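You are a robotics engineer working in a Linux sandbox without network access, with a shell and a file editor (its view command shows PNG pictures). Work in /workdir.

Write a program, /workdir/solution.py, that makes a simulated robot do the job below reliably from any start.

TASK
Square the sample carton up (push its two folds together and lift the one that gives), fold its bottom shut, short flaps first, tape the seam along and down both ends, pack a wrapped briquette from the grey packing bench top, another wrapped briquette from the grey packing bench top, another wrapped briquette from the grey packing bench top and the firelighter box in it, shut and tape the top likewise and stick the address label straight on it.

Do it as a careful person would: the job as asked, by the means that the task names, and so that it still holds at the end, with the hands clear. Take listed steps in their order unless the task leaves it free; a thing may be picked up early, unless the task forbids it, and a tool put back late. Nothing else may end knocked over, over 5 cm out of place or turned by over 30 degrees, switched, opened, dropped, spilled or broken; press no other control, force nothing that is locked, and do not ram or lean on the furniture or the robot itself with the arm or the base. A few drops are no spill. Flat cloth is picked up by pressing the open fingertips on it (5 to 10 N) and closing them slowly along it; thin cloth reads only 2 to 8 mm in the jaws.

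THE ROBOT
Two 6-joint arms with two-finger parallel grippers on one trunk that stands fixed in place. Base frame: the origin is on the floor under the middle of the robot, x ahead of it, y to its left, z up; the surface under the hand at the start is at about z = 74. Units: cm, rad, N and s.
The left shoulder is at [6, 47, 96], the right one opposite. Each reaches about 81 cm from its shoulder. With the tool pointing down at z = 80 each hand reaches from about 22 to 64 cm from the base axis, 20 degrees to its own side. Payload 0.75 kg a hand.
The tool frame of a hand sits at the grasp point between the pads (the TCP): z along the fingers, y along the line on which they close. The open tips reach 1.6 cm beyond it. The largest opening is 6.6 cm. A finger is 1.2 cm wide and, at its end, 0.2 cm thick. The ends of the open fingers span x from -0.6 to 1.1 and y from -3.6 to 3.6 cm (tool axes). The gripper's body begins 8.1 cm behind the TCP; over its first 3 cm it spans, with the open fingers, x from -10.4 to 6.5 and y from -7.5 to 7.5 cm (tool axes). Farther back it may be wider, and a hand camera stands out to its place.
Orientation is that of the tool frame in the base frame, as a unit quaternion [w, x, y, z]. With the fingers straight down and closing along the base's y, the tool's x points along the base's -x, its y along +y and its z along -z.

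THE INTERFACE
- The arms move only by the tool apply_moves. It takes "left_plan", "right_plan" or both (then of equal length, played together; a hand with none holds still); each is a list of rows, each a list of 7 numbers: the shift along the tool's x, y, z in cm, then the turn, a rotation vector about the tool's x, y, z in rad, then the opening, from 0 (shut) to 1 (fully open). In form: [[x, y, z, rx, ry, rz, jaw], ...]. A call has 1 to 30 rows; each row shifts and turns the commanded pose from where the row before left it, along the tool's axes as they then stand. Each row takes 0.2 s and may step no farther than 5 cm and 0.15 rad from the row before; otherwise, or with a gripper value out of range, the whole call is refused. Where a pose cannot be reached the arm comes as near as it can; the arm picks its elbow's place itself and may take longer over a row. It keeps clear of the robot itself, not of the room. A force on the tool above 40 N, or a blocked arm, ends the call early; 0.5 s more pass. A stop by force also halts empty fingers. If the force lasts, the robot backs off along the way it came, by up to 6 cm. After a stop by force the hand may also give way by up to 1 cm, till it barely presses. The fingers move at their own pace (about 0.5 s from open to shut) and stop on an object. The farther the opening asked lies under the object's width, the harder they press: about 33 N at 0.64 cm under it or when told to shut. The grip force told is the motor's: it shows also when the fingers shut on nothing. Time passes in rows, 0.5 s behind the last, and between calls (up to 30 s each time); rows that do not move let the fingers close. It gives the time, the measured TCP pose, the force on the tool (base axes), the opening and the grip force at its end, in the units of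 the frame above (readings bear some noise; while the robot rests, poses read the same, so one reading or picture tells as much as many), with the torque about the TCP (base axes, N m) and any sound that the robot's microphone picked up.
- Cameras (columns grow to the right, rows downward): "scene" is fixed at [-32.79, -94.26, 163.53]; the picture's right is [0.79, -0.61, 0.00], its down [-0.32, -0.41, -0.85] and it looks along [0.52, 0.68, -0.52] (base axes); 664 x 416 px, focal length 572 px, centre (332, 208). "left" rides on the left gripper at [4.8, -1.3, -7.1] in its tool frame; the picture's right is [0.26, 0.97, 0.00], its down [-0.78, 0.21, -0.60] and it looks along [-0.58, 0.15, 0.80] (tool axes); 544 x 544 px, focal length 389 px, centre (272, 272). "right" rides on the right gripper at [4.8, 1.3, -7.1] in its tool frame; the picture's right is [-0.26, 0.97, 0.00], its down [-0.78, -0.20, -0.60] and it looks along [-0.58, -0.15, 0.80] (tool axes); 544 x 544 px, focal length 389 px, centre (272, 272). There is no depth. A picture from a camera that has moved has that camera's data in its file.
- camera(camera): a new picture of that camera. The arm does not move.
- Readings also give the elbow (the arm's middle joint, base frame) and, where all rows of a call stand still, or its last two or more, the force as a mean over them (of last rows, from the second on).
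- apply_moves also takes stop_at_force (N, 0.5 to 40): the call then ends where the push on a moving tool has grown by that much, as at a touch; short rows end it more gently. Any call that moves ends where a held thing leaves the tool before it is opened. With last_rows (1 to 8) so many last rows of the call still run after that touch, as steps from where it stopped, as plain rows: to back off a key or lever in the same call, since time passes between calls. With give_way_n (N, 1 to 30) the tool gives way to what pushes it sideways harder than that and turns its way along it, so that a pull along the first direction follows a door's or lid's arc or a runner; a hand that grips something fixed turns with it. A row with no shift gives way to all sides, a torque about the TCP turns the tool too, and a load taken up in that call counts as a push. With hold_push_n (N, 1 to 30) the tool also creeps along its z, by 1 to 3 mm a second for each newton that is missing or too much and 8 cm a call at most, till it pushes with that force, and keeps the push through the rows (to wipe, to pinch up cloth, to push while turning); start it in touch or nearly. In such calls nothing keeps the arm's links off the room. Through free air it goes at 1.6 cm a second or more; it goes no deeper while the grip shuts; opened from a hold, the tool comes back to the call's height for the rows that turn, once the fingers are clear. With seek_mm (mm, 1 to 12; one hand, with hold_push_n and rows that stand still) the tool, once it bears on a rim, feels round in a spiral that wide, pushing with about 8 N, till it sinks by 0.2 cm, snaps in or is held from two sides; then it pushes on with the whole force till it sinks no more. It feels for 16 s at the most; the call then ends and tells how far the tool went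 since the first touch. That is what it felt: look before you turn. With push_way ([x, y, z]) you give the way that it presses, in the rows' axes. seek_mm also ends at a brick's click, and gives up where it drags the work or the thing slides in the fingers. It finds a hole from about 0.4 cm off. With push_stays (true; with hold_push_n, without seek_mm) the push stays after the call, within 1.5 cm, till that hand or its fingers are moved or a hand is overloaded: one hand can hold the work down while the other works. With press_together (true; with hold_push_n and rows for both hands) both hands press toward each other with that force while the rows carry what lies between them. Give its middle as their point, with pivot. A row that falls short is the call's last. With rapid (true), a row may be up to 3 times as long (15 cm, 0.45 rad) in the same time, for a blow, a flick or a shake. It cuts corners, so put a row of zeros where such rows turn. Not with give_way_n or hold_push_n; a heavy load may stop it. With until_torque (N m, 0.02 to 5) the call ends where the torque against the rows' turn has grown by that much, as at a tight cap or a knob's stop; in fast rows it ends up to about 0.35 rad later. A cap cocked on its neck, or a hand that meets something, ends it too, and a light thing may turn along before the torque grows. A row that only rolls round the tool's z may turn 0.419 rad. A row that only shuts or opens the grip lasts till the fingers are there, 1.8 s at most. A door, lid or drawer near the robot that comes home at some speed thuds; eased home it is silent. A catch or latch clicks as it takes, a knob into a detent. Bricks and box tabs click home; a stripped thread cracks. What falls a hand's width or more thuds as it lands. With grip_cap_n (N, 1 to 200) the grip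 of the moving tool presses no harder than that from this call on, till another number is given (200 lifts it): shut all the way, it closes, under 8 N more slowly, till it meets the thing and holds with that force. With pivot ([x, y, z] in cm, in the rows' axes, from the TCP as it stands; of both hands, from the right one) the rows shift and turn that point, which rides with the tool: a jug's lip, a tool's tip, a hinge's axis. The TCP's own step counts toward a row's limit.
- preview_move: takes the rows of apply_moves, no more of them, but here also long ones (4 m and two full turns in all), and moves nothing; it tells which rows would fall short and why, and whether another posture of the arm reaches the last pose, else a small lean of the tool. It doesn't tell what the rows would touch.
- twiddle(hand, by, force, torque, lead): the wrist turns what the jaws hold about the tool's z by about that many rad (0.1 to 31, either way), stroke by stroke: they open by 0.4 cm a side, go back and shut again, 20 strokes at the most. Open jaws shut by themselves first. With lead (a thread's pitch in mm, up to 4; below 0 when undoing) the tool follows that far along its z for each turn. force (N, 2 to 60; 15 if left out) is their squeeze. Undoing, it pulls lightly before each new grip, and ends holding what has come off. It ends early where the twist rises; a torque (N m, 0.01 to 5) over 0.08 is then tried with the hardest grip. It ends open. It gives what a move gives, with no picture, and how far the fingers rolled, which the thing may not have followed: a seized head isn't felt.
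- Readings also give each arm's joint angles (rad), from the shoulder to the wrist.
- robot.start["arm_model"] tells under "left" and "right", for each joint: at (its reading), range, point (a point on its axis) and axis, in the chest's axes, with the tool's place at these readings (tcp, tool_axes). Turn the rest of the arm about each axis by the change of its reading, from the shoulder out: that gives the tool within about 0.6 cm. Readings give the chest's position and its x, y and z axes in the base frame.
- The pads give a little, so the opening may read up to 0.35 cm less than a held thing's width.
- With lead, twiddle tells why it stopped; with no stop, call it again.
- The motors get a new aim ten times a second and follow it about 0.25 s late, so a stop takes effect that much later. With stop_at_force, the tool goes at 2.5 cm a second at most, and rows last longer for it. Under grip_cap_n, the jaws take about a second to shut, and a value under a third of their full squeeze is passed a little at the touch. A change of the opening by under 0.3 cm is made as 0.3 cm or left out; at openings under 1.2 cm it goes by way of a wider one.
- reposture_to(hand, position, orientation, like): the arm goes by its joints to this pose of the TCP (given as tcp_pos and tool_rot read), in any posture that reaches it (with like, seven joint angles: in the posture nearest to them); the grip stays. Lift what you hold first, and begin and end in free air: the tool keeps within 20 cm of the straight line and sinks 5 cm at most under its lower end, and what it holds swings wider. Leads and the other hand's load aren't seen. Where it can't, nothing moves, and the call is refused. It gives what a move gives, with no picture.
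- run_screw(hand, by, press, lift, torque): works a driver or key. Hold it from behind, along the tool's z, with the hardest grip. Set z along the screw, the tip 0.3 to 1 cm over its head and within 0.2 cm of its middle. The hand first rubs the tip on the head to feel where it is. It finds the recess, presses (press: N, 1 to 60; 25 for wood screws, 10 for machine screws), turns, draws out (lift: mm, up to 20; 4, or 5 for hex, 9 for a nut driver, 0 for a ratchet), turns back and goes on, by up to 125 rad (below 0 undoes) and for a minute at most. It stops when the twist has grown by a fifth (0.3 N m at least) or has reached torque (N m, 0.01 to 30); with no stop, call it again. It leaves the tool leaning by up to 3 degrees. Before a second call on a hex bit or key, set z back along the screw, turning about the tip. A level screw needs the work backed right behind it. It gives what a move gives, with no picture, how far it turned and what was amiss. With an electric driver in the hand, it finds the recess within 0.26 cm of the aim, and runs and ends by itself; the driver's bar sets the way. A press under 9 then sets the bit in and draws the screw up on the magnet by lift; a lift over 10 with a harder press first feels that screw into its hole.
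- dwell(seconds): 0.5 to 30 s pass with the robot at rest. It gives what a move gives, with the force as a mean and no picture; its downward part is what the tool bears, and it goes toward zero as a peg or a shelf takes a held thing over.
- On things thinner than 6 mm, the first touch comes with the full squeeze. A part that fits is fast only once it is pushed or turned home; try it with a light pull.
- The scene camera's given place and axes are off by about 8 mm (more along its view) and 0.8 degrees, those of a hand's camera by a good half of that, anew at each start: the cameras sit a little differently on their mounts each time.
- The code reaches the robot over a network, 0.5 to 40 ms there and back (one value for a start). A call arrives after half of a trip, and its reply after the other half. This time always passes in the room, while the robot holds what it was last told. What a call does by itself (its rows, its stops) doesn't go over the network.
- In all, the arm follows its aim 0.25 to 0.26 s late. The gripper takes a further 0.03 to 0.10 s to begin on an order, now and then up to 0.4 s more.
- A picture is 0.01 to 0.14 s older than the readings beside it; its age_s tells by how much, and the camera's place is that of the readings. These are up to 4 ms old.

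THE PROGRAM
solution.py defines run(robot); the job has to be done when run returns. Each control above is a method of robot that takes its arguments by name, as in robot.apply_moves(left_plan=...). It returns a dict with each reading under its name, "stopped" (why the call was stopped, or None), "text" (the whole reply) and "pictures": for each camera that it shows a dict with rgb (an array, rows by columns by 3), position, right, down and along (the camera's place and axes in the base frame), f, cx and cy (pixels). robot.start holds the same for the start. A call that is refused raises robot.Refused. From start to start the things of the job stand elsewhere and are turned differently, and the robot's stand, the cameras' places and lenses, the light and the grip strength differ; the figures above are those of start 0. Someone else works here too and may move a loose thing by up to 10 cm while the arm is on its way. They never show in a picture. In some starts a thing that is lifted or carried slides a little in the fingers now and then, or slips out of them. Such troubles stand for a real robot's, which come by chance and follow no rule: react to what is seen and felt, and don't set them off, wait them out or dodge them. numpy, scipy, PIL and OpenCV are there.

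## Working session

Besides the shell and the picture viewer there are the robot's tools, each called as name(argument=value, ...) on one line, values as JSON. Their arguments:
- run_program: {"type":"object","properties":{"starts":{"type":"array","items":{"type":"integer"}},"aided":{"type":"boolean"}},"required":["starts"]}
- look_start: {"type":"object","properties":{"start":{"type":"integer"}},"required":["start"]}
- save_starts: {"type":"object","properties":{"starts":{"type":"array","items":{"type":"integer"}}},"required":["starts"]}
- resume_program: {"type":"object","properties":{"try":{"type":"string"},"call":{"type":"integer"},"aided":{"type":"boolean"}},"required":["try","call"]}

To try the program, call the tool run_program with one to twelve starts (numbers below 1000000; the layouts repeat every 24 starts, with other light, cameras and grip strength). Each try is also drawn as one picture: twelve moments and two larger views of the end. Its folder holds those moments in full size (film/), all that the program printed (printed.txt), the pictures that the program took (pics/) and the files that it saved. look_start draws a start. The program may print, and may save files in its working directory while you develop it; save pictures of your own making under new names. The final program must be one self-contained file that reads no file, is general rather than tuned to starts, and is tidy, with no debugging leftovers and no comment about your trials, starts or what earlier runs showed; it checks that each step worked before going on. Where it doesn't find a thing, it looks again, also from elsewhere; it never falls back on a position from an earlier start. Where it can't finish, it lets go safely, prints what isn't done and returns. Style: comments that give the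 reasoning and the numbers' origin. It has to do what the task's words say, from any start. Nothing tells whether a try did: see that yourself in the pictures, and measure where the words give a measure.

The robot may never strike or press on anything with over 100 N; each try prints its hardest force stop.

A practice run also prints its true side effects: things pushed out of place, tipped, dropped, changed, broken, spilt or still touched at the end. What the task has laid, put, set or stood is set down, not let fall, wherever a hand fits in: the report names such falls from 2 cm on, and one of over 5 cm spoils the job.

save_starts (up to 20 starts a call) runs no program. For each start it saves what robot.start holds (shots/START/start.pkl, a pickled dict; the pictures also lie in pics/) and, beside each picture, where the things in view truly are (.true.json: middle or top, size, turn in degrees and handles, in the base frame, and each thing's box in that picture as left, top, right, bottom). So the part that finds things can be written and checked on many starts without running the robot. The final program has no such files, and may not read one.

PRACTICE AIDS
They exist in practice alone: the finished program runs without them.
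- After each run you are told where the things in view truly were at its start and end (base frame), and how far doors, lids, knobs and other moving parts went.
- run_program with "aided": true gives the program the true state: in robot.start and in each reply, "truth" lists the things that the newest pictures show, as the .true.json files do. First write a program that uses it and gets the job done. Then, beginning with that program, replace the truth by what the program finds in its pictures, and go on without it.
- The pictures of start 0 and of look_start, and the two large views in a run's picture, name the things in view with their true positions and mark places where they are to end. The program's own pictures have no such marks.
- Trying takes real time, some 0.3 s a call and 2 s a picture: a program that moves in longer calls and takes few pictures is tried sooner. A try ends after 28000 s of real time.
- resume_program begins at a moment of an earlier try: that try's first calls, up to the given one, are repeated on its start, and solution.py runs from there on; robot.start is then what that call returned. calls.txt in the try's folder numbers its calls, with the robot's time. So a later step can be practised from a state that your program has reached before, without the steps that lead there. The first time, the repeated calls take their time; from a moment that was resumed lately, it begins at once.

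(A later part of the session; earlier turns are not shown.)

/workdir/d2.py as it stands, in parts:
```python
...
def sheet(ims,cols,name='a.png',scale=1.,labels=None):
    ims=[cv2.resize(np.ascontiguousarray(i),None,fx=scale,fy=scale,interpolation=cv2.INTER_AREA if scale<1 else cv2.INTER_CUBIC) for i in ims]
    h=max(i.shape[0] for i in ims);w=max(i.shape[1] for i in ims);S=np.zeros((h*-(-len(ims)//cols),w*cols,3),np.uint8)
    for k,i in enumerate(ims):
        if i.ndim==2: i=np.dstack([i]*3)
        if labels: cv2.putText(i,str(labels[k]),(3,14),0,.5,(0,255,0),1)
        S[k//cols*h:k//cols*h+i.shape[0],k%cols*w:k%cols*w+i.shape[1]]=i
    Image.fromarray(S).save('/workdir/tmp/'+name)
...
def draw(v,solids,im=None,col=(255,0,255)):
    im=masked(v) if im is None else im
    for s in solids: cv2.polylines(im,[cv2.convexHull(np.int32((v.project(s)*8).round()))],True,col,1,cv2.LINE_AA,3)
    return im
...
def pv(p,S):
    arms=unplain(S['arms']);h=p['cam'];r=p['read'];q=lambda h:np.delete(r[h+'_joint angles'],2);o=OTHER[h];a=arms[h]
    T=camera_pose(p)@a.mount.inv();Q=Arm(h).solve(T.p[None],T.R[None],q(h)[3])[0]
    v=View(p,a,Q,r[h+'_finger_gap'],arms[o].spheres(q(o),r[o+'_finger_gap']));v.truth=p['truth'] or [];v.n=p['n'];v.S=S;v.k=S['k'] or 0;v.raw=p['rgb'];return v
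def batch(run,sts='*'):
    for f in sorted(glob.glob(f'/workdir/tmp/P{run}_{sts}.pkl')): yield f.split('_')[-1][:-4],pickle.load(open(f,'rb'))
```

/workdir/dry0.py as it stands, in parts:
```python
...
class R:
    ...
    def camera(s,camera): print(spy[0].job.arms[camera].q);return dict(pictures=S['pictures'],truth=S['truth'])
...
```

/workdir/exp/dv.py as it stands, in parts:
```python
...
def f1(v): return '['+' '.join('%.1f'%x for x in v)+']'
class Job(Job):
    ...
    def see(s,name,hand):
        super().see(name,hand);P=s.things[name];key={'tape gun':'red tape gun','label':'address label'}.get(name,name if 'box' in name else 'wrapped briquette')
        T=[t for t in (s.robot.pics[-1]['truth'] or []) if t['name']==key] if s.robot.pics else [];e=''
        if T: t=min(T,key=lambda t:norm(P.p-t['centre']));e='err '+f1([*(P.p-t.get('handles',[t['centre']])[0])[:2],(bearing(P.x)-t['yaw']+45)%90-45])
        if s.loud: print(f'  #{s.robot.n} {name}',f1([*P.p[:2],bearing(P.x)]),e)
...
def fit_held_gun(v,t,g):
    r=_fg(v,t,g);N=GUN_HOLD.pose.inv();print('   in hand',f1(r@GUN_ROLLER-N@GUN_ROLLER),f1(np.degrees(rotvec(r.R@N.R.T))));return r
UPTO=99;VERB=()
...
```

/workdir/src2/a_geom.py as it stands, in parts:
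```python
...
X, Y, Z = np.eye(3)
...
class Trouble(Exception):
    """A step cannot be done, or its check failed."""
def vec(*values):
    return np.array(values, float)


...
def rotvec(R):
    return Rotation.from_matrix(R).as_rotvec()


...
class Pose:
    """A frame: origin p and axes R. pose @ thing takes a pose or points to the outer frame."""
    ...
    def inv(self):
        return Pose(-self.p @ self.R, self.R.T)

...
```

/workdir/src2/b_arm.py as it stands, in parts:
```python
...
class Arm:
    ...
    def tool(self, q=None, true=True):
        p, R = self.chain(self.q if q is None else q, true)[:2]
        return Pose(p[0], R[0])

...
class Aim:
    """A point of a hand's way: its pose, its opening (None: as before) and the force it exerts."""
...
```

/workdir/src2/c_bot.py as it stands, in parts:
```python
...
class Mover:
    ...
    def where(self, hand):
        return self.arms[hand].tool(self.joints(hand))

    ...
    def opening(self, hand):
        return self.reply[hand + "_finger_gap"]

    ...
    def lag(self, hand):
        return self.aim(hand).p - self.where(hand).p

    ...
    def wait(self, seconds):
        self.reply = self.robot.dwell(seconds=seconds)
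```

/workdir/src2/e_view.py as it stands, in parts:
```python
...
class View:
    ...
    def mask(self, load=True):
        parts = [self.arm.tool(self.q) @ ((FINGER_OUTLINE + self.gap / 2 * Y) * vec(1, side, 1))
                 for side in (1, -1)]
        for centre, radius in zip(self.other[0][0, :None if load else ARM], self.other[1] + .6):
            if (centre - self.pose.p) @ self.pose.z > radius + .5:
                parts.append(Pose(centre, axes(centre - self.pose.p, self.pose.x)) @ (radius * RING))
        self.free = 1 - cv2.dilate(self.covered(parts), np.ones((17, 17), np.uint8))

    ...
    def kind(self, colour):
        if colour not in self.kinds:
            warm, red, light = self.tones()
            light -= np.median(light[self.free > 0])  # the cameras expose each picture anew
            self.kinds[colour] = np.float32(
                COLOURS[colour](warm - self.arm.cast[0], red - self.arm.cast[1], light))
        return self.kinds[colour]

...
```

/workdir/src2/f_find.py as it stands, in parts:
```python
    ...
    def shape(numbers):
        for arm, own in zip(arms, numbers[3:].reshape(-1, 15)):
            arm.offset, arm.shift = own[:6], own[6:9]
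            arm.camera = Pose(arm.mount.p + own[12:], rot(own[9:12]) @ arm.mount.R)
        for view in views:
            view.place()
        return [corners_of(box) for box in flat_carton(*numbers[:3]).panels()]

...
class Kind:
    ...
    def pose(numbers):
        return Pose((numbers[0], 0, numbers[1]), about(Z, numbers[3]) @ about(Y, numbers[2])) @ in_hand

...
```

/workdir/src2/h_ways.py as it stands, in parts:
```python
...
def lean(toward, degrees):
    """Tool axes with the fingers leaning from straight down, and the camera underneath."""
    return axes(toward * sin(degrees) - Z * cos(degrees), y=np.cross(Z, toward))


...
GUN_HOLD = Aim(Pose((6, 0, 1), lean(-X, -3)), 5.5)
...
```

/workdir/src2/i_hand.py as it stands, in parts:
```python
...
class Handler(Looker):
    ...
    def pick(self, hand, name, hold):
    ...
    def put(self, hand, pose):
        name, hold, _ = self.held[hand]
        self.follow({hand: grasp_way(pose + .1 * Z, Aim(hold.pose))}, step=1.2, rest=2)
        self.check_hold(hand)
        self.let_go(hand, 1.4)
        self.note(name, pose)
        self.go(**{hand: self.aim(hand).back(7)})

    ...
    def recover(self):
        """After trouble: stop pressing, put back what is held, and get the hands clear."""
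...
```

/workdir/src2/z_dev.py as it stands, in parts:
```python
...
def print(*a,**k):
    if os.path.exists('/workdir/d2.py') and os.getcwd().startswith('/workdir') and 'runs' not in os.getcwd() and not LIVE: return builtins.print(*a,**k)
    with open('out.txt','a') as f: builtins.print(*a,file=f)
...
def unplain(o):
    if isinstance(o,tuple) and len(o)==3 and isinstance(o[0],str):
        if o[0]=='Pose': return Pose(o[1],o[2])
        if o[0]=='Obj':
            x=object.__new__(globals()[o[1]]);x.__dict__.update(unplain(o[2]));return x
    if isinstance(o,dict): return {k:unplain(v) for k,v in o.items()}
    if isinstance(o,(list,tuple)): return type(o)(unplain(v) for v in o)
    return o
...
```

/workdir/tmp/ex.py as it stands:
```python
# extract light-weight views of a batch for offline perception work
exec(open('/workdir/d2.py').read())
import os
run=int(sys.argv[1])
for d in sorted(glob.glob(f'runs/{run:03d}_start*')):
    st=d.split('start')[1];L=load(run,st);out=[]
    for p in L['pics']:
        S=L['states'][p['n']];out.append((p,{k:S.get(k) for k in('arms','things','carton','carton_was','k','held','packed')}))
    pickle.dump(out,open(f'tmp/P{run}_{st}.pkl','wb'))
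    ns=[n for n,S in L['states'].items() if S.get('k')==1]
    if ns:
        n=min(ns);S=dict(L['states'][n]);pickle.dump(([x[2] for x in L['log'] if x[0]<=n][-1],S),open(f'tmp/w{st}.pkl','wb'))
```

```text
truly, at the end (base frame, cm): sample carton middle [43.8, 18.4, 79.2], turned -115.0 degrees; address label middle [34.1, 22.7, 84.5], turned -26.0 degrees; sample carton left top flap middle [40.0, 28.2, 83.9], turned to 89.9 degrees (shut 90.0, open 0.0); sample carton back top flap middle [33.3, 23.2, 84.3], turned to 90.1 degrees (shut 90.0, open 0.0); sample carton left wall middle [41.6, 31.7, 79.2], turned to 88.9 degrees (shut 90.0, open 0.0); sample carton front top flap middle [40.4, 20.1, 84.3], turned to 90.2 degrees (shut 90.0, open 0.0); sample carton back wall middle [29.8, 24.8, 79.2], turned to 91.1 degrees (shut 90.0, open 0.0); sample carton right top flap middle [33.6, 15.0, 83.9], turned to 89.9 degrees (shut 90.0, open 0.0); grate middle [39.0, -53.2, 74.8], turned 0.0 degrees; narrow clay tile middle [51.9, -55.5, 79.0], turned -90.0 degrees; red tape gun middle [46.0, 55.3, 76.9], turned 29.0 degrees; narrow clay tile middle [55.3, -55.5, 79.0], turned -90.0 degrees; sample carton right wall middle [32.0, 11.5, 79.2], turned to 88.9 degrees (shut 90.0, open 0.0); wide clay tile middle [58.7, -55.5, 79.0], turned -90.0 degrees
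truly, parts that move: sample carton back wall turns from 90 (shut) to 0 (open) degrees: 178 at the start, 45 to 178 on the way, 91.1 at the end; sample carton back top flap turns from 90 (shut) to 0 (open) degrees: 0 at the start, -1.3 to 90.3 on the way, 90.1 at the end; sample carton left wall turns from 90 (shut) to 0 (open) degrees: 2 at the start, 2 to 135 on the way, 88.9 at the end; sample carton front top flap turns from 90 (shut) to 0 (open) degrees: 0 at the start, -77.6 to 90.3 on the way, 90.2 at the end; sample carton left top flap turns from 90 (shut) to 0 (open) degrees: 0 at the start, 0 to 139 on the way, 89.9 at the end; sample carton back bottom flap turns from 90 (shut) to 0 (open) degrees: 0 at the start, -0.2 to 90.6 on the way, 90 at the end; sample carton right top flap turns from 90 (shut) to 0 (open) degrees: -0 at the start, -1.4 to 136.3 on the way, 89.9 at the end; sample carton front bottom flap turns from 90 (shut) to 0 (open) degrees: 0 at the start, 0 to 90.6 on the way, 90 at the end

start 99: the program ran to its end; ended at 1715 s after 725 calls; force stops 0; side effects: none; picture: runs/081_start99/film.png
truly, at the start (base frame, cm): wrapped briquette middle [29.9, -13.8, 75.9], turned -15.0 degrees; sample carton inside top [34.6, 29.6, 81.8], turned -78.0 degrees; wrapped briquette middle [27.6, -25.0, 75.9], turned -136.0 degrees; wrapped briquette middle [26.5, -3.2, 75.9], turned -23.0 degrees; firelighter box middle [40.0, -24.5, 75.5], turned -141.0 degrees; address label middle [47.0, -10.4, 81.5], turned -53.0 degrees; sample carton left wall middle [38.2, 34.0, 74.8], turned to 2.0 degrees (shut 90.0, open 0.0); sample carton front top flap middle [47.6, 32.5, 74.2], turned to 0.0 degrees (shut 90.0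, open 0.0); sample carton left top flap middle [46.5, 35.8, 74.8], turned to 0.0 degrees (shut 90.0, open 0.0); sample carton back wall middle [42.2, 15.9, 75.1], turned to 178.0 degrees (shut 90.0, open 0.0); label feeder middle [49.1, -8.8, 77.7], turned -53.0 degrees; sample carton back top flap middle [50.8, 17.8, 75.1], turned to 0.0 degrees (shut 90.0, open 0.0); sample carton left bottom flap middle [29.9, 32.1, 74.8], turned to 0.0 degrees (shut 90.0, open 0.0); sample carton front bottom flap middle [30.3, 28.6, 74.2], turned to 0.0 degrees (shut 90.0, open 0.0); sample carton right wall middle [42.9, 12.4, 74.4], turned to 2.0 degrees (shut 90.0, open 0.0); sample carton back bottom flap middle [33.5, 14.0, 75.1], turned to 0.0 degrees (shut 90.0, open 0.0)
truly, at the end (base frame, cm): sample carton middle [44.8, 18.6, 79.2], turned -115.0 degrees; address label middle [35.0, 22.6, 84.5], turned -24.0 degrees; sample carton back top flap middle [34.2, 23.2, 84.3], turned to 90.1 degrees (shut 90.0, open 0.0); sample carton front top flap middle [41.3, 20.2, 84.3], turned to 90.2 degrees (shut 90.0, open 0.0); sample carton back wall middle [30.7, 24.8, 79.2], turned to 91.0 degrees (shut 90.0, open 0.0); sample carton right top flap middle [34.7, 15.0, 83.9], turned to 89.9 degrees (shut 90.0, open 0.0); red tape gun middle [38.7, 53.3, 76.9], turned 16.0 degrees; grate middle [39.0, -53.2, 74.8], turned 0.0 degrees; narrow clay tile middle [51.9, -55.5, 79.0], turned -90.0 degrees; narrow clay tile middle [55.3, -55.5, 79.0], turned -90.0 degrees; sample carton right wall middle [33.1, 11.5, 79.2], turned to 89.0 degrees (shut 90.0, open 0.0); wide clay tile middle [58.7, -55.5, 79.0], turned -90.0 degrees
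truly, parts that move: sample carton left wall turns from 90 (shut) to 0 (open) degrees: 2 at the start, 2 to 135 on the way, 89 at the end; sample carton front top flap turns from 90 (shut) to 0 (open) degrees: 0 at the start, -78.4 to 90.3 on the way, 90.2 at the end; sample carton left top flap turns from 90 (shut) to 0 (open) degrees: 0 at the start, 0 to 138.3 on the way, 89.9 at the end; sample carton back wall turns from 90 (shut) to 0 (open) degrees: 178 at the start, 45 to 178 on the way, 91 at the end; sample carton back top flap turns from 90 (shut) to 0 (open) degrees: 0 at the start, -2.1 to 90.3 on the way, 90.1 at the end; sample carton left bottom flap turns from 90 (shut) to 0 (open) degrees: 0 at the start, 0 to 172 on the way, 89.7 at the end; sample carton front bottom flap turns from 90 (shut) to 0 (open) degrees: 0 at the start, -1.5 to 90.6 on the way, 90 at the end; sample carton right wall turns from 90 (shut) to 0 (open) degrees: 2 at the start, 2 to 135 on the way, 89 at the end

start 100: the program ran to its end; ended at 1719 s after 722 calls; force stops 0; side effects: none; picture: runs/081_start100/film.png
truly, at the start (base frame, cm): wrapped briquette middle [30.6, -28.8, 75.9], turned -1.0 degrees; sample carton inside top [36.2, 27.3, 81.8], turned -119.0 degrees; wrapped briquette middle [30.7, -13.9, 75.9], turned -124.0 degrees; wrapped briquette middle [28.6, -36.3, 75.9], turned 19.0 degrees; firelighter box middle [53.0, -23.4, 75.5], turned -9.0 degrees; address label middle [44.7, -10.5, 81.5], turned -96.0 degrees; ash pan middle [39.7, -73.0, 75.8], turned -90.0 degrees; sample carton back wall middle [32.7, 12.0, 75.1], turned to 178.0 degrees (shut 90.0, open 0.0); sample carton back bottom flap middle [25.0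, 16.4, 75.1], turned to 0.0 degrees (shut 90.0, open 0.0); sample carton back top flap middle [40.4, 7.7, 75.1], turned to 0.0 degrees (shut 90.0, open 0.0); grate middle [39.0, -58.2, 74.8], turned 0.0 degrees; narrow clay tile middle [51.9, -60.5, 79.0], turned -90.0 degrees; narrow clay tile middle [55.3, -60.5, 79.0], turned -90.0 degrees; sample carton front bottom flap middle [32.3, 29.4, 74.2], turned to 0.0 degrees (shut 90.0, open 0.0); wide clay tile middle [58.7, -60.5, 79.0], turned -90.0 degrees; sample carton left wall middle [41.8, 28.1, 74.8], turned to 2.0 degrees (shut 90.0, open 0.0)
truly, at the end (base frame, cm): address label middle [34.4, 20.6, 84.5], turned -26.0 degrees; sample carton left top flap middle [40.0, 26.4, 83.9], turned to 89.9 degrees (shut 90.0, open 0.0); sample carton back top flap middle [33.3, 21.4, 84.3], turned to 90.0 degrees (shut 90.0, open 0.0); sample carton left wall middle [41.7, 29.8, 79.2], turned to 89.6 degrees (shut 90.0, open 0.0); sample carton front top flap middle [40.3, 18.1, 84.3], turned to 90.2 degrees (shut 90.0, open 0.0); sample carton back wall middle [29.9, 23.1, 79.2], turned to 90.4 degrees (shut 90.0, open 0.0); red tape gun middle [35.1, 52.3, 76.9], turned 15.0 degrees; sample carton right top flap middle [33.6, 13.1, 83.9], turned to 89.9 degrees (shut 90.0, open 0.0); grate middle [39.0, -58.2, 74.8], turned 0.0 degrees; narrow clay tile middle [51.9, -60.5, 79.0], turned -90.0 degrees; sample carton right wall middle [31.9, 9.7, 79.2], turned to 89.6 degrees (shut 90.0, open 0.0); narrow clay tile middle [55.3, -60.5, 79.0], turned -90.0 degrees
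truly, parts that move: sample carton back wall turns from 90 (shut) to 0 (open) degrees: 178 at the start, 45 to 178 on the way, 90.4 at the end; sample carton back bottom flap turns from 90 (shut) to 0 (open) degrees: 0 at the start, -1.5 to 90.5 on the way, 90 at the end; sample carton back top flap turns from 90 (shut) to 0 (open) degrees: 0 at the start, -2.3 to 90.3 on the way, 90 at the end; sample carton front bottom flap turns from 90 (shut) to 0 (open) degrees: 0 at the start, -1.5 to 90.5 on the way, 90 at the end; sample carton left wall turns from 90 (shut) to 0 (open) degrees: 2 at the start, 2 to 135 on the way, 89.6 at the end; sample carton left bottom flap turns from 90 (shut) to 0 (open) degrees: 0 at the start, 0 to 172 on the way, 89.7 at the end; sample carton front top flap turns from 90 (shut) to 0 (open) degrees: 0 at the start, -75.2 to 90.3 on the way, 90.2 at the end; sample carton left top flap turns from 90 (shut) to 0 (open) degrees: 0 at the start, 0 to 135.9 on the way, 89.9 at the end

start 101: the program ran to its end; ended at 669 s after 310 calls; force stops 0; side effects: none; picture: runs/081_start101/film.png
truly, at the start (base frame, cm): wrapped briquette middle [40.6, -33.5, 75.9], turned -116.0 degrees; sample carton inside top [26.9, 27.9, 81.8], turned -77.0 degrees; wrapped briquette middle [30.6, -17.7, 75.9], turned -5.0 degrees; wrapped briquette middle [26.8, -2.2, 75.9], turned 12.0 degrees; firelighter box middle [43.0, -22.2, 75.5], turned 2.0 degrees; address label middle [45.1, -7.6, 81.5], turned -107.0 degrees; label feeder middle [47.6, -8.3, 77.7], turned -107.0 degrees; sample carton back wall middle [34.5, 14.2, 75.1], turned to 178.0 degrees (shut 90.0, open 0.0); sample carton back top flap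 middle [43.1, 16.1, 75.1], turned to 0.0 degrees (shut 90.0, open 0.0); sample carton left wall middle [30.4, 32.3, 74.8], turned to 2.0 degrees (shut 90.0, open 0.0); sample carton front top flap middle [39.9, 30.8, 74.2], turned to 0.0 degrees (shut 90.0, open 0.0); sample carton right wall middle [35.2, 10.8, 74.4], turned to 2.0 degrees (shut 90.0, open 0.0); sample carton left top flap middle [38.7, 34.1, 74.8], turned to 0.0 degrees (shut 90.0, open 0.0); sample carton back bottom flap middle [25.8, 12.3, 75.1], turned to 0.0 degrees (shut 90.0, open 0.0); sample carton right top flap middle [43.5, 12.6, 74.4], turned to -0.0 degrees (shut 90.0, open 0.0); sample carton front bottom flap middle [22.5, 26.9, 74.2], turned to 0.0 degrees (shut 90.0, open 0.0)
truly, at the end (base frame, cm): sample carton middle [29.5, 24.1, 86.6], turned -119.0 degrees; wrapped briquette middle [26.3, -8.4, 75.9], turned 151.0 degrees; wrapped briquette middle [30.6, -17.7, 75.9], turned -5.0 degrees; firelighter box middle [43.0, -22.2, 75.5], turned 2.0 degrees; address label middle [45.1, -7.6, 81.5], turned -107.0 degrees; wrapped briquette middle [40.6, -33.5, 75.9], turned -116.0 degrees; sample carton front bottom flap middle [32.2, 22.6, 94.0], turned to 53.4 degrees (shut 90.0, open 0.0); sample carton left bottom flap middle [39.6, 26.8, 90.9], turned to 96.1 degrees (shut 90.0, open 0.0); sample carton left wall middle [41.5, 30.0, 86.6], turned to 88.6 degrees (shut 90.0, open 0.0); sample carton back bottom flap middle [40.1, 17.9, 94.0], turned to 53.1 degrees (shut 90.0, open 0.0); sample carton right bottom flap middle [32.6, 13.7, 90.8], turned to 97.4 degrees (shut 90.0, open 0.0); sample carton left top flap middle [41.6, 30.0, 78.2], turned to -0.0 degrees (shut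 90.0, open 0.0); sample carton back wall middle [42.8, 16.4, 86.6], turned to 91.4 degrees (shut 90.0, open 0.0); sample carton front top flap middle [29.5, 24.1, 77.8], turned to 0.7 degrees (shut 90.0, open 0.0); sample carton right wall middle [30.7, 10.5, 86.6], turned to 88.6 degrees (shut 90.0, open 0.0); grate middle [39.0, -53.2, 74.8], turned 0.0 degrees
truly, parts that move: sample carton back wall turns from 90 (shut) to 0 (open) degrees: 178 at the start, 45 to 178 on the way, 91.4 at the end; sample carton back top flap turns from 90 (shut) to 0 (open) degrees: 0 at the start, -2 to 3.7 on the way, 1.4 at the end; sample carton left wall turns from 90 (shut) to 0 (open) degrees: 2 at the start, 2 to 135 on the way, 88.6 at the end; sample carton front top flap turns from 90 (shut) to 0 (open) degrees: 0 at the start, -4.1 to 1.3 on the way, 0.7 at the end; sample carton right wall turns from 90 (shut) to 0 (open) degrees: 2 at the start, 2 to 135 on the way, 88.6 at the end; sample carton left top flap turns from 90 (shut) to 0 (open) degrees: 0 at the start, 0 to 0 on the way, -0 at the end; sample carton back bottom flap turns from 90 (shut) to 0 (open) degrees: 0 at the start, -1.5 to 90.6 on the way, 53.1 at the end; sample carton right top flap turns from 90 (shut) to 0 (open) degrees: -0 at the start, -0 to -0 on the way, -0 at the end

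start 116: the program ran to its end; ended at 1707 s after 730 calls; force stops 0; side effects: none; picture: runs/081_start116/film.png
truly, at the start (base frame, cm): wrapped briquette middle [27.4, -4.6, 75.9], turned -161.0 degrees; wrapped briquette middle [33.8, -13.6, 75.9], turned -13.0 degrees; wrapped briquette middle [25.7, -22.3, 75.9], turned -3.0 degrees; firelighter box middle [49.6, -27.9, 75.5], turned 41.0 degrees; address label middle [47.4, -10.4, 81.5], turned -84.0 degrees; label feeder middle [50.0, -10.1, 77.7], turned -84.0 degrees; sample carton left top flap middle [42.9, 28.5, 74.8], turned to 0.0 degrees (shut 90.0, open 0.0); sample carton left wall middle [35.3, 32.2, 74.8], turned to 2.0 degrees (shut 90.0, open 0.0); sample carton front top flap middle [41.8, 25.2, 74.2], turned to 0.0 degrees (shut 90.0, open 0.0); carton leaflet middle [62.8, 20.1, 87.3], turned -90.0 degrees; sample carton back top flap middle [35.2, 11.7, 75.1], turned to 0.0 degrees (shut 90.0, open 0.0); sample carton left bottom flap middle [27.7, 35.9, 74.8], turned to 0.0 degrees (shut 90.0, open 0.0); sample carton front bottom flap middle [25.8, 32.9, 74.2], turned to 0.0 degrees (shut 90.0, open 0.0); sample carton back wall middle [27.2, 15.6, 75.1], turned to 178.0 degrees (shut 90.0, open 0.0); red tape gun middle [45.8, 52.8, 76.9], turned 10.0 degrees
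truly, at the end (base frame, cm): wrapped briquette middle [37.3, 28.5, 76.6], turned 162.0 degrees; address label middle [32.0, 22.1, 84.5], turned -19.0 degrees; sample carton left top flap middle [37.0, 28.1, 83.9], turned to 89.9 degrees (shut 90.0, open 0.0); sample carton back top flap middle [30.8, 22.4, 84.3], turned to 90.1 degrees (shut 90.0, open 0.0); sample carton left wall middle [38.3, 31.7, 79.2], turned to 89.6 degrees (shut 90.0, open 0.0); sample carton front top flap middle [38.2, 19.9, 84.3], turned to 90.2 degrees (shut 90.0, open 0.0); sample carton back wall middle [27.3, 23.7, 79.2], turned to 90.4 degrees (shut 90.0, open 0.0); sample carton right top flap middle [32.0, 14.2, 83.9], turned to 89.9 degrees (shut 90.0, open 0.0); grate middle [39.0, -53.2, 74.8], turned 0.0 degrees; red tape gun middle [46.0, 52.9, 76.9], turned 14.0 degrees; narrow clay tile middle [51.9, -55.5, 79.0], turned -90.0 degrees; narrow clay tile middle [55.3, -55.5, 79.0], turned -90.0 degrees; wide clay tile middle [58.7, -55.5, 79.0], turned -90.0 degrees
truly, parts that move: sample carton left top flap turns from 90 (shut) to 0 (open) degrees: 0 at the start, 0 to 136.4 on the way, 89.9 at the end; sample carton left wall turns from 90 (shut) to 0 (open) degrees: 2 at the start, 2 to 135 on the way, 89.6 at the end; sample carton front top flap turns from 90 (shut) to 0 (open) degrees: 0 at the start, -75.6 to 90.3 on the way, 90.2 at the end; sample carton back top flap turns from 90 (shut) to 0 (open) degrees: 0 at the start, -1.7 to 90.3 on the way, 90.1 at the end; sample carton left bottom flap turns from 90 (shut) to 0 (open) degrees: 0 at the start, 0 to 172 on the way, 89.7 at the end; sample carton front bottom flap turns from 90 (shut) to 0 (open) degrees: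 0 at the start, -1.7 to 90.5 on the way, 90 at the end; sample carton back wall turns from 90 (shut) to 0 (open) degrees: 178 at the start, 45 to 178 on the way, 90.4 at the end; sample carton back bottom flap turns from 90 (shut) to 0 (open) degrees: 0 at the start, -1.5 to 90.5 on the way, 90.1 at the end

start 104: the program ran to its end; ended at 1912 s after 976 calls; force stops 0; side effects: none; picture: runs/081_start104/film.png
truly, at the start (base frame, cm): wrapped briquette middle [27.1, -3.6, 75.9], turned -11.0 degrees; sample carton inside top [38.2, 26.5, 81.8], turned -90.0 degrees; wrapped briquette middle [32.7, -31.5, 75.9], turned -8.0 degrees; wrapped briquette middle [30.0, -14.3, 75.9], turned 30.0 degrees; firelighter box middle [38.2, -23.3, 75.5], turned 3.0 degrees; address label middle [42.7, -9.0, 81.5], turned -108.0 degrees; label feeder middle [45.1, -9.8, 77.7], turned -108.0 degrees; sample carton back bottom flap middle [33.9, 11.5, 75.1], turned to 0.0 degrees (shut 90.0, open 0.0); sample carton right bottom flap middle [34.3, 8.0, 74.4], turned to -0.0 degrees (shut 90.0, open 0.0); sample carton back wall middle [42.7, 11.5, 75.1], turned to 178.0 degrees (shut 90.0, open 0.0); sample carton right wall middle [42.8, 8.0, 74.4], turned to 2.0 degrees (shut 90.0, open 0.0); sample carton front bottom flap middle [33.8, 26.5, 74.2], turned to 0.0 degrees (shut 90.0, open 0.0); sample carton left bottom flap middle [34.2, 30.0, 74.8], turned to 0.0 degrees (shut 90.0, open 0.0); sample carton back top flap middle [51.6, 11.5, 75.1], turned to 0.0 degrees (shut 90.0, open 0.0); sample carton left wall middle [42.7, 30.0, 74.8], turned to 2.0 degrees (shut 90.0, open 0.0); sample carton front top flap middle [51.6, 26.5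, 74.2], turned to 0.0 degrees (shut 90.0, open 0.0)
truly, at the end (base frame, cm): sample carton middle [43.5, 18.4, 79.3], turned -116.0 degrees; wrapped briquette middle [37.2, 25.0, 76.6], turned 155.0 degrees; wrapped briquette middle [40.1, 28.7, 76.6], turned -20.0 degrees; wrapped briquette middle [36.8, 20.9, 76.2], turned 155.0 degrees; address label middle [42.7, -9.0, 81.5], turned -108.0 degrees; sample carton back top flap middle [32.3, 23.6, 86.6], turned to 52.6 degrees (shut 90.0, open 0.0); sample carton left top flap middle [39.7, 28.3, 84.1], turned to 87.3 degrees (shut 90.0, open 0.0); sample carton front top flap middle [40.7, 19.7, 86.6], turned to 52.6 degrees (shut 90.0, open 0.0); sample carton back wall middle [29.6, 25.0, 79.2], turned to 90.3 degrees (shut 90.0, open 0.0); sample carton right top flap middle [33.3, 15.0, 84.1], turned to 87.3 degrees (shut 90.0, open 0.0); sample carton left bottom flap middle [39.7, 28.3, 74.6], turned to 89.7 degrees (shut 90.0, open 0.0); grate middle [39.0, -53.2, 74.8], turned 0.0 degrees; narrow clay tile middle [51.9, -55.5, 79.0], turned -90.0 degrees; red tape gun middle [57.5, 39.6, 78.6], turned 17.0 degrees; narrow clay tile middle [55.3, -55.5, 79.0], turned -90.0 degrees; sample carton front bottom flap middle [40.0, 20.0, 74.2], turned to 89.9 degrees (shut 90.0, open 0.0)
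truly, parts that move: sample carton back bottom flap turns from 90 (shut) to 0 (open) degrees: 0 at the start, -1.5 to 90.5 on the way, 89.9 at the end; sample carton right bottom flap turns from 90 (shut) to 0 (open) degrees: -0 at the start, -0 to 172 on the way, 89.7 at the end; sample carton back wall turns from 90 (shut) to 0 (open) degrees: 178 at the start, 45 to 178 on the way, 90.3 at the end; sample carton right wall turns from 90 (shut) to 0 (open) degrees: 2 at the start, 2 to 135 on the way, 89.7 at the end; sample carton front bottom flap turns from 90 (shut) to 0 (open) degrees: 0 at the start, -1.5 to 90.5 on the way, 89.9 at the end; sample carton left bottom flap turns from 90 (shut) to 0 (open) degrees: 0 at the start, 0 to 172 on the way, 89.7 at the end; sample carton back top flap turns from 90 (shut) to 0 (open) degrees: 0 at the start, -2.2 to 90.3 on the way, 52.6 at the end; sample carton left wall turns from 90 (shut) to 0 (open) degrees: 2 at the start, 2 to 135 on the way, 89.7 at the end
```

```bash
cd /workdir; ./tr 81; ./py tmp/ex.py 81
```

```text
## start100
  #694 LABEL [-0.5 2.4 -0.0]
  #715 LABEL [-0.4 2.4 -0.1]
END 722 1719.3
## start101
  !! #240  < tack take_gun fit_held_gun fit_held_gun>
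tack the bottom shut: the tape gun does not sit in the hand as it should.
  !! #268  < tack take_gun fit_held_gun fit_held_gun>
  !! #296  < tack take_gun fit_held_gun fit_held_gun>
GAVE UP
END 310 668.5
## start103
  #739 LABEL [-0.4 2.6 -0.3]
  #754 LABEL [-0.3 2.6 -0.4]
END 761 1803.0
## start104
  !! #290  < return_gun put follow begin travel play>
put the tape gun back: stopped in row 16 (left hand): the held thing left the tool; the commanded pose is now the measured one.
  !! #338  < return_gun see see seek>
put the tape gun back: the tape gun is not to be seen.
  !! #378  < return_gun see see seek>
  !! #559  < pack shift pick go go play>
pack the firelighter box: stopped in row 7 (right hand): the held thing left the tool; the commanded pose is now the measured one.
  !! #750  < tack take_gun pick_gun see see seek>
tack the top shut: the tape gun is not to be seen.
  !! #797  < tack take_gun pick_gun see see seek>
  !! #850  < tack take_gun pick_gun see see seek>
GAVE UP
  !! #890  < return_gun see see seek>
gun: the tape gun is not to be seen.
  !! #930  < return_gun see see seek>
  !! #970  < return_gun see see seek>
END 976 1911.8
## start105
  !! #115  < make_room>
make room: there is no place to square the carton.
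  !! #124  < make_room>
  !! #132  < make_room>
GAVE UP
END 157 336.4
## start108
  !! #119  < square go go play>
square the carton: stopped in row 16 (left hand): the arm was blocked (hand on something outside); the commanded pose is now the measured one.
  !! #131  < square go go play>
  !! #143  < square go go play>
square the carton: stopped in row 16 (right hand): the force on the tool passed its limit at 40 N (the readings are from after the stop); the commanded pose is now the me
GAVE UP
END 152 299.9
## start110
  #705 LABEL [-0.5 2.5 0.8]
  #720 LABEL [-0.2 2.5 0.0]
END 727 1738.8
## start116
  !! #468  < pack shift put follow begin travel play>
pack the firelighter box: stopped in row 7 (right hand): the held thing left the tool; the commanded pose is now the measured one.
  #708 LABEL [-0.1 2.5 0.3]
  #723 LABEL [-0.0 2.5 0.5]
END 730 1707.1
## start117
  !! #537  < pack let_go grip play>
pack the third briquette: stopped in row 1 (left hand): the force on the tool passed its limit at 49 N (the readings are from after the stop); the commanded pose is now t
  !! #594  < pack pick>
pack the third briquette: the first briquette is no longer where it was.
  !! #657  < pack pick>
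GAVE UP
END 666 1332.3
## start96
  #735 LABEL [-0.2 3.4 0.3]
  #749 LABEL [-0.1 3.4 0.1]
END 756 1843.0
## start97
  #707 LABEL [-0.2 3.0 -1.0]
  #722 LABEL [-0.1 2.9 -1.1]
END 729 1694.0
## start99
  #703 LABEL [-0.7 2.9 0.7]
  #718 LABEL [-0.2 2.9 -0.0]
END 725 1715.5
```

```bash
cd /workdir && cat > tmp/hg.py <<'E'
exec(open('/workdir/d2.py').read())
ims=[];SH=[]
_fit=fit
def fit(views,shape,*a,**k):
    r=_fit(views,shape,*a,**k);SH[:]=[r,shape(0*r[0]),shape(r[0])];return r
for a in sys.argv[1:]:
    run,st,n=a.split(':');(st,P),=batch(int(run),st);p,S=[x for x in P if x[0]['n']==int(n)][0];v=pv(p,S);v.mask(load=False)
    A=unplain(S['arms'])['left'];T=A.tool(np.delete(p['read']['left_joint angles'],2))
    try: fit_held_gun(v,T,GUN_HOLD.pose.inv())
    except Trouble as e: print(e)
    print(SH[0]);ims.append(draw(v,SH[2],draw(v,SH[1]),(0,255,255)));ims.append(np.uint8(255*v.kind('warm')))
sheet(ims,2,scale=.9)
E
./py tmp/hg.py 81:101:240; cat runs/081_start105/out.txt | grep -v repost | head -20; cat runs/081_start108/out.txt | head -12 | cut -c1-200
```

```text
the tape gun does not sit in the hand as it should
(array([0., 0., 0., 0.]), np.float64(0.0), array([0.7, 0.5, 6. , 3. ]))
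== 0 find the things @0 t=0.0
== 1 make room @70 t=122.1
  #78 carton [28.7 25.6 109.9] 2 [0 0 0 0] sh 0.84 err [-0.5 0.4 -0.1 0.7] true 2 [0 0 0 nan]
  #82 third briquette [34.0 1.4 62.1] err [-0.5 0.2 0.1]
  #102 carton [32.1 31.3 78.5] 2 [0 0 0 0] sh 0.96 err [-0.5 0.3 -0.1 0.5] true 2 [0 0 0 0]
  #105 tape gun [25.6 64.9 -8.5] err [-0.8 0.2 0.5]
  !! #115  < wrapped make_room>
Trying to make room: there is no place to square the carton.
  #124 carton [32.1 31.3 78.5] 2 [0 0 0 0] sh 0.96 err [-0.5 0.3 -0.1 0.5] true 2 [nan nan 0 nan]
  !! #124  < wrapped make_room>
Trying to make room: there is no place to square the carton.
  #132 carton [32.1 31.3 78.4] 2 [0 0 0 0] sh 0.96 err [-0.5 0.3 -0.1 0.4] true 2 [nan nan 0 nan]
  !! #132  < wrapped make_room>
Trying to make room: there is no place to square the carton.
GAVE UP
  #137 tape gun [25.8 72.7 -8.9] err [-0.8 0.2 0.1]
  #140 tape gun [25.8 72.7 -8.9] err [-0.8 0.2 0.1]
  #153 tape gun [25.6 64.6 -9.0] err [-0.8 0.2 -0.0]
END 157 336.4
== 0 find the things @0 t=0.0
== 1 make room @71 t=127.7
  #79 carton [37.2 20.2 53.4] 2 [0 0 0 0] sh 0.92 err [0.0 0.3 -0.1 0.3] true 2 [nan nan 0 -0]
  #82 second briquette [25.8 -2.9 18.4] err [0.2 0.3 0.4]
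  #100 carton [35.4 20.1 53.3] 2 [0 0 0 0] sh 0.93 err [0.0 0.3 -0.1 0.3] true 2 [0 nan 0 -0]
  #109 carton [36.8 22.0 66.9] 2 [0 0 0 0] sh 0.92 err [0.0 0.3 -0.1 0.4] true 2 [0 0 0 -0]
== 2 square the carton @109 t=217.4
  #115 carton [36.8 22.0 66.9] 2 [0 0 0 0] sh 0.94 err [0.0 0.3 -0.0 0.5] true 2 [nan nan 0 -0]
#119 l [39.5 28.4 90. ] d [ 4.2 10.9 -7.7] r14.6 F [ 3.  1. -0.] g 6.57 stopped in row 16 (left hand): the arm was blocked (hand on something outside); the comman 
#119 r [31.9 10.4 89.6] d [-2.2 -7.2 -3. ] r17.1 F [ 1.  1. -1.] g 6.58 stopped in row 16 (left hand): the arm was blocked (hand on something outside); the comman 
  !! #119  < wrapped square go go play>
Trying to square the carton: stopped in row 16 (left hand): the arm was blocked (hand on something outside); the commanded pose is now the measured one.
```

View /workdir/tmp/a.png

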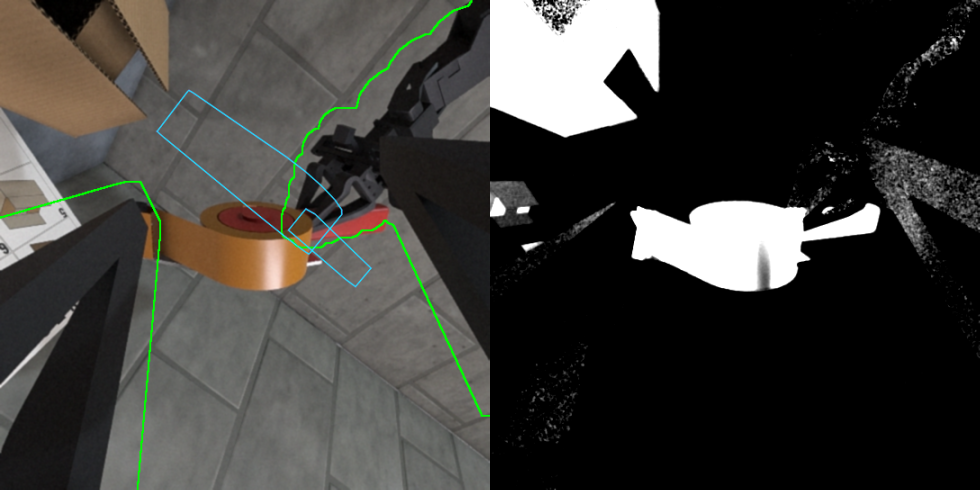

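```bash
cd /workdir && cat > tmp/gf.py <<'E'
exec(open('/workdir/d2.py').read())
import re
for run in map(int,sys.argv[1:]):
  for st,P in batch(run):
    T=open(f'runs/{run:03d}_start{st}/out.txt').read()
    F=[p['read']['left_gripper_force'] for p,S in P if S['held'] and 'left' in S['held'] and S['held']['left'][0]=='tape gun']
    if F: print(st,'%.1f'%np.median(F),' '.join(x for x in re.findall(r'in hand \[.*?\] \[\S+ (\S+)',T)),'|',' '.join(re.findall(r'tape gun \[.*?\] err \[(\S+)',T)[:2]))
E
./py tmp/gf.py 77 78 81; cat tmp/tt.py; sed -n 1,200p src2/b_arm.py | grep -n -A12 "^FINGER\|^BODY"
```

```text
53 33.0 0.0 0.6 | 0.4
56 26.2 0.4 -0.0 | 0.1
58 33.2 0.4 0.5 0.5 1.0 | -0.5 -0.5
59 31.8 -5.0 -5.5 | 0.7
60 29.9 0.3 0.4 0.2 | -0.4 -0.4
61 33.0 -1.9 -0.7 0.1 0.5 | 0.1 0.1
64 32.0 0.2 0.6 | 0.7
67 33.2 -0.2 5.0 -0.5 | 0.0 0.0
70 33.2 0.8 0.5 0.5 | -0.6 -0.5
71 32.8 0.2 5.4 | -0.1
74 31.1 0.9 1.9 0.9 1.1 | -0.9 -0.8
78 33.2 0.3 0.5 0.2 0.4 | -0.1 -0.1
79 26.8 0.8 0.9 0.7 0.5 0.4 | 0.1 0.1
81 32.0 0.2 0.8 0.3 1.0 0.1 -6.9 | -0.7 -0.8
86 33.0 -2.7 -1.6 0.1 0.6 0.6 | -0.3 -0.3
87 32.8 -1.1 -0.1 0.4 0.9 0.2 | 0.7 0.7
89 28.9 -0.8 0.2 0.1 -0.1 | 0.4 0.4
90 33.0 0.6 0.9 0.5 0.5 | -0.1 -0.0
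93 33.1 -0.9 3.4 -0.1 0.3 -0.7 -0.3 | -0.2 -0.2
94 31.9 0.9 1.2 0.8 1.1 | -1.0 -0.9
100 32.9 -1.9 -1.3 0.6 0.8 | -0.7 -0.8
101 25.7  | 0.4 0.4
103 29.1 -0.2 -0.2 0.1 -0.3 | -0.2 -0.2
104 32.7 -4.0 -3.3 | 0.1
110 26.9 -2.7 -1.6 0.4 -0.1 | -0.5 -0.5
116 25.1 -4.0 1.4 -0.2 -0.7 | 0.6 0.6
117 33.1 -0.6 4.1 | -0.2 -0.2
96 33.2 0.6 0.6 0.4 0.3 | -0.5 -0.5
97 33.1 0.3 0.5 -0.1 -0.2 | -0.6 -0.6
99 33.2 -3.0 -2.4 -0.7 -0.3 | -0.0 -0.0
exec(open('/workdir/d2.py').read())
a=sys.argv[1].split(':');L=load(a[0],a[1]);lo,hi=map(int,sys.argv[2].split('-'))
for p in L['pics']:
    if lo<=p['n']<=hi: print(p['n'],p['cam'][0],*[f"{f1(t['centre'])} {t['yaw']:.0f} {t.get('tilt','')}|" for t in p['truth'] or [] if sys.argv[3] in t['name']])
24:FINGER = vec((.25, .1, 1.15, .5), (.2, .5, -.3, .9), (.9, 1.2, -2.3, 1), (-.8, 1.2, -2.3, 1),
25-             (1.8, 1.55, -4.5, 1.2), (-1.7, 1.55, -4.5, 1.2))
26:BODY = vec(*[(0, y, -8.4, 1.8) for y in (-6.2, -3.7, -1.2, 1.2, 3.7, 6.2)],  # rail
27-           *[(x, y, z, 1.9) for x, z in ((-10, -11), (-7.6, -11.9)) for y in (-.8, .8)],  # mount
28-           (-5, 0, -12, 1.6), (-1.2, 0, -11.3, 3), (0, 0, -15.5, 3.8), (0, 0, -20, 3.6))  # motors
29-TOOL_IN_WRIST = np.column_stack([-Z, Y, X])
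30-
31-
32-def spin(axis, angles):
33-    """Rotations about a coordinate axis (0, 1 or 2), one for each angle."""
34-    i, j = (axis + 1) % 3, (axis + 2) % 3
35-    R = np.zeros((len(angles), 3, 3))
36-    R[:, axis, axis] = 1
37-    R[:, i, i] = R[:, j, j] = np.cos(angles)
38-    R[:, j, i] = np.sin(angles)
--
138:FINGERS = 2 * len(FINGER)  # so many of an arm's spheres are the fingers'
139-ARM = FINGERS + len(BODY) + 9  # and so many its own, before those of its load
140-
141-
142-def joint_room(Q):
143-    """Least angle left to a joint's end. The elbow's is 0.3 rad short of the stretched arm."""
144-    low = JOINT_LOW.copy()
145-    low[2] = ELBOW_OFFSET + 0.3
146-    return np.minimum(Q - low, JOINT_HIGH - Q).min()
147-
148-
149-def wrist_room(Q):
150-    """A nearly straight wrist counts as little room (cm); one at an end, or spinning, as none."""
```

```bash
cd /workdir && grep -A4 "== 5" runs/081_start101/out.txt | cut -c1-150; cat > exp/o.py <<'E'
ATTEMPTS=1;UPTO=6
def inh(j,tag):
    s=j.robot
    for c in ('scene','left','right'):
        s.camera(camera=c);t=s.fresh.get('red tape gun')
        if t: break
    if t:
        W=j.where('left');a,b=W.inv()@t['handles'][0],W.inv()@t['centre'];N=GUN_HOLD.pose.inv()
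        R=Rotation.align_vectors([b-a],[N.R@vec(9.34,1.7,0)])[0].as_matrix()
        print(f'#{s.n}',tag,'handle',f1(a-N.p),'mid',f1(b-N@vec(9.34,1.7,0)),'rot',f1(np.degrees(rotvec(R))),'down in tool',f1(-Z@W.R),'g',j.opening('left'),j.reply['left_gripper_force'])
class Job(Job):
    def play(s,paths,rest=0):
        if 'left' in s.held and 'left' in paths:
            Q,g,p=paths['left']
            for k in range(0,len(Q),4):
                super().play({'left':(Q[k:k+4],g[k:k+4],p[k:k+4])},rest);inh(s,k)
        else: super().play(paths,rest)
    def hold_seam(s): raise Trouble('stop')
E
./m 81:101 $(grep -oP "== 5.*@\K\d+" runs/081_start101/out.txt)
```

```text
== 5 tack the bottom shut @219 t=493.3
  #225 carton [36.5 19.8 60.6] 88 [54 86 54 87] sh 0.85 err [0.3 -0.5 0.0 -0.5] true 89 [53 96 53 97]
  #228 tape gun [36.4 48.8 23.5] err [0.4 -0.4 -0.5]
  !! #240  < wrapped tack take_gun fit_held_gun fit_held_gun>
Trying to tack the bottom shut: the tape gun does not sit in the hand as it should.
```

resume_program(try="081_start101", call=219, aided=true)

```text
start 101: the program ran to its end; ended at 565 s after 74 calls; force stops 0; side effects: none; picture: runs/082_start101/film.png
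truly, at the start (base frame, cm): wrapped briquette middle [40.6, -33.5, 75.9], turned -116.0 degrees; sample carton inside top [26.9, 27.9, 81.8], turned -77.0 degrees; wrapped briquette middle [30.6, -17.7, 75.9], turned -5.0 degrees; wrapped briquette middle [26.8, -2.2, 75.9], turned 12.0 degrees; firelighter box middle [43.0, -22.2, 75.5], turned 2.0 degrees; address label middle [45.1, -7.6, 81.5], turned -107.0 degrees; label feeder middle [47.6, -8.3, 77.7], turned -107.0 degrees; sample carton back wall middle [34.5, 14.2, 75.1], turned to 178.0 degrees (shut 90.0, open 0.0); sample carton back top flap middle [43.1, 16.1, 75.1], turned to 0.0 degrees (shut 90.0, open 0.0); sample carton left wall middle [30.4, 32.3, 74.8], turned to 2.0 degrees (shut 90.0, open 0.0); sample carton front top flap middle [39.9, 30.8, 74.2], turned to 0.0 degrees (shut 90.0, open 0.0); sample carton right wall middle [35.2, 10.8, 74.4], turned to 2.0 degrees (shut 90.0, open 0.0); sample carton left top flap middle [38.7, 34.1, 74.8], turned to 0.0 degrees (shut 90.0, open 0.0); sample carton back bottom flap middle [25.8, 12.3, 75.1], turned to 0.0 degrees (shut 90.0, open 0.0); sample carton right top flap middle [43.5, 12.6, 74.4], turned to -0.0 degrees (shut 90.0, open 0.0); sample carton front bottom flap middle [22.5, 26.9, 74.2], turned to 0.0 degrees (shut 90.0, open 0.0)
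truly, at the end (base frame, cm): sample carton middle [29.5, 24.1, 86.6], turned -119.0 degrees; wrapped briquette middle [26.3, -8.4, 75.9], turned 151.0 degrees; wrapped briquette middle [30.6, -17.7, 75.9], turned -5.0 degrees; firelighter box middle [43.0, -22.2, 75.5], turned 2.0 degrees; address label middle [45.1, -7.6, 81.5], turned -107.0 degrees; wrapped briquette middle [40.6, -33.5, 75.9], turned -116.0 degrees; sample carton front bottom flap middle [32.2, 22.6, 94.0], turned to 53.4 degrees (shut 90.0, open 0.0); sample carton left bottom flap middle [39.6, 26.8, 90.9], turned to 96.1 degrees (shut 90.0, open 0.0); sample carton left wall middle [41.5, 30.0, 86.6], turned to 88.6 degrees (shut 90.0, open 0.0); sample carton back bottom flap middle [40.1, 17.9, 94.0], turned to 53.1 degrees (shut 90.0, open 0.0); sample carton right bottom flap middle [32.6, 13.7, 90.8], turned to 97.4 degrees (shut 90.0, open 0.0); sample carton left top flap middle [41.6, 30.0, 78.2], turned to -0.0 degrees (shut 90.0, open 0.0); sample carton back wall middle [42.8, 16.4, 86.6], turned to 91.4 degrees (shut 90.0, open 0.0); sample carton front top flap middle [29.5, 24.1, 77.8], turned to 0.7 degrees (shut 90.0, open 0.0); sample carton right wall middle [30.7, 10.5, 86.6], turned to 88.6 degrees (shut 90.0, open 0.0); grate middle [39.0, -53.2, 74.8], turned 0.0 degrees
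truly, parts that move: sample carton back wall turns from 90 (shut) to 0 (open) degrees: 178 at the start, 45 to 178 on the way, 91.4 at the end; sample carton back top flap turns from 90 (shut) to 0 (open) degrees: 0 at the start, -2 to 3.7 on the way, 1.4 at the end; sample carton left wall turns from 90 (shut) to 0 (open) degrees: 2 at the start, 2 to 135 on the way, 88.6 at the end; sample carton front top flap turns from 90 (shut) to 0 (open) degrees: 0 at the start, -4.1 to 2 on the way, 0.7 at the end; sample carton right wall turns from 90 (shut) to 0 (open) degrees: 2 at the start, 2 to 135 on the way, 88.6 at the end; sample carton left top flap turns from 90 (shut) to 0 (open) degrees: 0 at the start, 0 to 0 on the way, -0 at the end; sample carton back bottom flap turns from 90 (shut) to 0 (open) degrees: 0 at the start, -1.5 to 90.6 on the way, 53.1 at the end; sample carton right top flap turns from 90 (shut) to 0 (open) degrees: -0 at the start, -0 to -0 on the way, -0 at the end
```

```bash
cd /workdir && cat runs/082_start101/out.txt | cut -c1-170 | head -24
```

```text
== 5 tack the bottom shut @219 t=493.3
  #225 carton [36.5 19.8 60.5] 88 [54 86 54 87] sh 0.88 err [0.3 -0.5 0.0 -0.6] true 89 [53 96 53 97]
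  #228 tape gun [36.4 48.7 23.6] err [0.4 -0.5 -0.4]
#234 0 handle [0.1 -0.4 -0.0] mid [0.1 -0.7 -0.0] rot [0.1 0.0 -1.4] down in tool [-0.1 0.0 1.0] g 2.17 26.3
#236 0 handle [0.3 -0.5 -0.8] mid [0.1 -0.7 0.6] rot [-1.4 -8.3 -1.2] down in tool [-0.0 0.0 1.0] g 2.17 25.7
#238 4 handle [0.6 -0.5 -2.0] mid [-0.2 -0.7 1.2] rot [-3.5 -19.9 -1.7] down in tool [-0.0 0.0 1.0] g 2.2 26.2
#240 0 handle [1.8 -0.6 -3.6] mid [-0.5 -0.8 2.1] rot [-6.5 -36.9 -3.8] down in tool [-0.2 -0.1 1.0] g 2.17 26.0
#242 4 handle [2.3 -0.5 -3.7] mid [-0.2 -0.7 2.0] rot [-6.7 -38.0 -3.9] down in tool [-0.3 -0.3 0.9] g 2.17 26.5
#244 8 handle [2.5 -0.3 -3.9] mid [0.0 -0.4 2.0] rot [-6.8 -38.3 -3.6] down in tool [-0.1 -0.6 0.8] g 2.17 25.7
#246 12 handle [2.5 0.1 -4.0] mid [0.0 0.1 1.9] rot [-6.9 -38.7 -3.0] down in tool [0.2 -0.7 0.6] g 2.17 25.7
#248 16 handle [2.4 0.2 -4.0] mid [-0.1 0.2 1.8] rot [-6.8 -38.4 -3.2] down in tool [0.6 -0.6 0.5] g 2.17 26.1
#250 20 handle [2.2 0.4 -4.2] mid [-0.3 0.3 1.8] rot [-6.9 -39.1 -3.6] down in tool [0.9 -0.3 0.3] g 2.17 26.3
#252 24 handle [1.9 0.2 -4.3] mid [-0.6 0.2 1.7] rot [-7.0 -39.3 -2.9] down in tool [1.0 0.2 0.1] g 2.17 26.7
#254 28 handle [2.0 0.2 -4.2] mid [-0.5 0.1 1.7] rot [-6.9 -38.6 -3.3] down in tool [0.9 0.4 0.1] g 2.17 26.2
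#256 32 handle [1.8 0.1 -4.2] mid [-0.6 0.1 1.7] rot [-6.9 -38.5 -3.0] down in tool [0.9 0.5 0.1] g 2.17 26.0
#258 0 handle [1.8 0.2 -4.2] mid [-0.6 0.1 1.7] rot [-6.9 -38.7 -3.3] down in tool [0.9 0.5 0.1] g 2.17 25.7
  !! #261  < wrapped tack take_gun fit_held_gun fit_held_gun>
Trying to tack the bottom shut: the tape gun does not sit in the hand as it should.
#262 reposture left [ 0.    0.01  0.    0.01 -0.    0.    0.  ]
#263 reposture right [ 0.    0.01  0.    0.01 -0.   -0.    0.  ]
#265 0 handle [1.9 0.1 -4.2] mid [-0.6 0.2 1.7] rot [-6.9 -38.8 -2.5] down in tool [1.0 0.1 0.0] g 2.17 25.3
#267 4 handle [2.0 0.2 -4.2] mid [-0.6 0.2 1.7] rot [-7.0 -39.1 -3.1] down in tool [1.0 -0.1 0.1] g 2.17 25.9
#269 8 handle [2.0 0.3 -4.1] mid [-0.3 0.2 1.7] rot [-6.8 -38.0 -3.2] down in tool [1.0 -0.3 0.1] g 2.17 26.1
#271 12 handle [2.2 0.2 -4.1] mid [-0.2 0.2 1.8] rot [-6.8 -38.0 -2.8] down in tool [0.7 -0.6 0.3] g 2.17 26.0
```

```bash
cd /workdir && python3 - <<'E'
t=open('exp/o.py').read();t=t[:t.index('class Job')]
open('exp/inh.py','w').write(t)
t+='''class Job(Job):
    def tack(s,end):
        global GUN_HOLD
        for x,z,l in ((6,1,-3),(6,.4,-3),(6,-.2,-3),(5.5,-.2,-3),(5.5,-.8,-3),(6.5,1,-3),(6,0,-12),(5,-.2,-3),(4,-.2,-3),(6,1.6,-3)):
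            GUN_HOLD=Aim(Pose((x,0,z),lean(-X,l)),5.5)
            s.see('tape gun','left')
            try:
                s.pick('left','tape gun',GUN_HOLD);s.wait(2);inh(s,(x,z,l))
                s.put('left',s.gun_home)
            except Trouble as e: print(e);s.recover()
    def grip(s,h,g):
        if g==0: print('   lag',f1(s.lag(h)))
        return super().grip(h,g)
Job.loud=0
'''
open('exp/o.py','w').write(t)
E
./m 81:101 219
```

```text
(no output)
```

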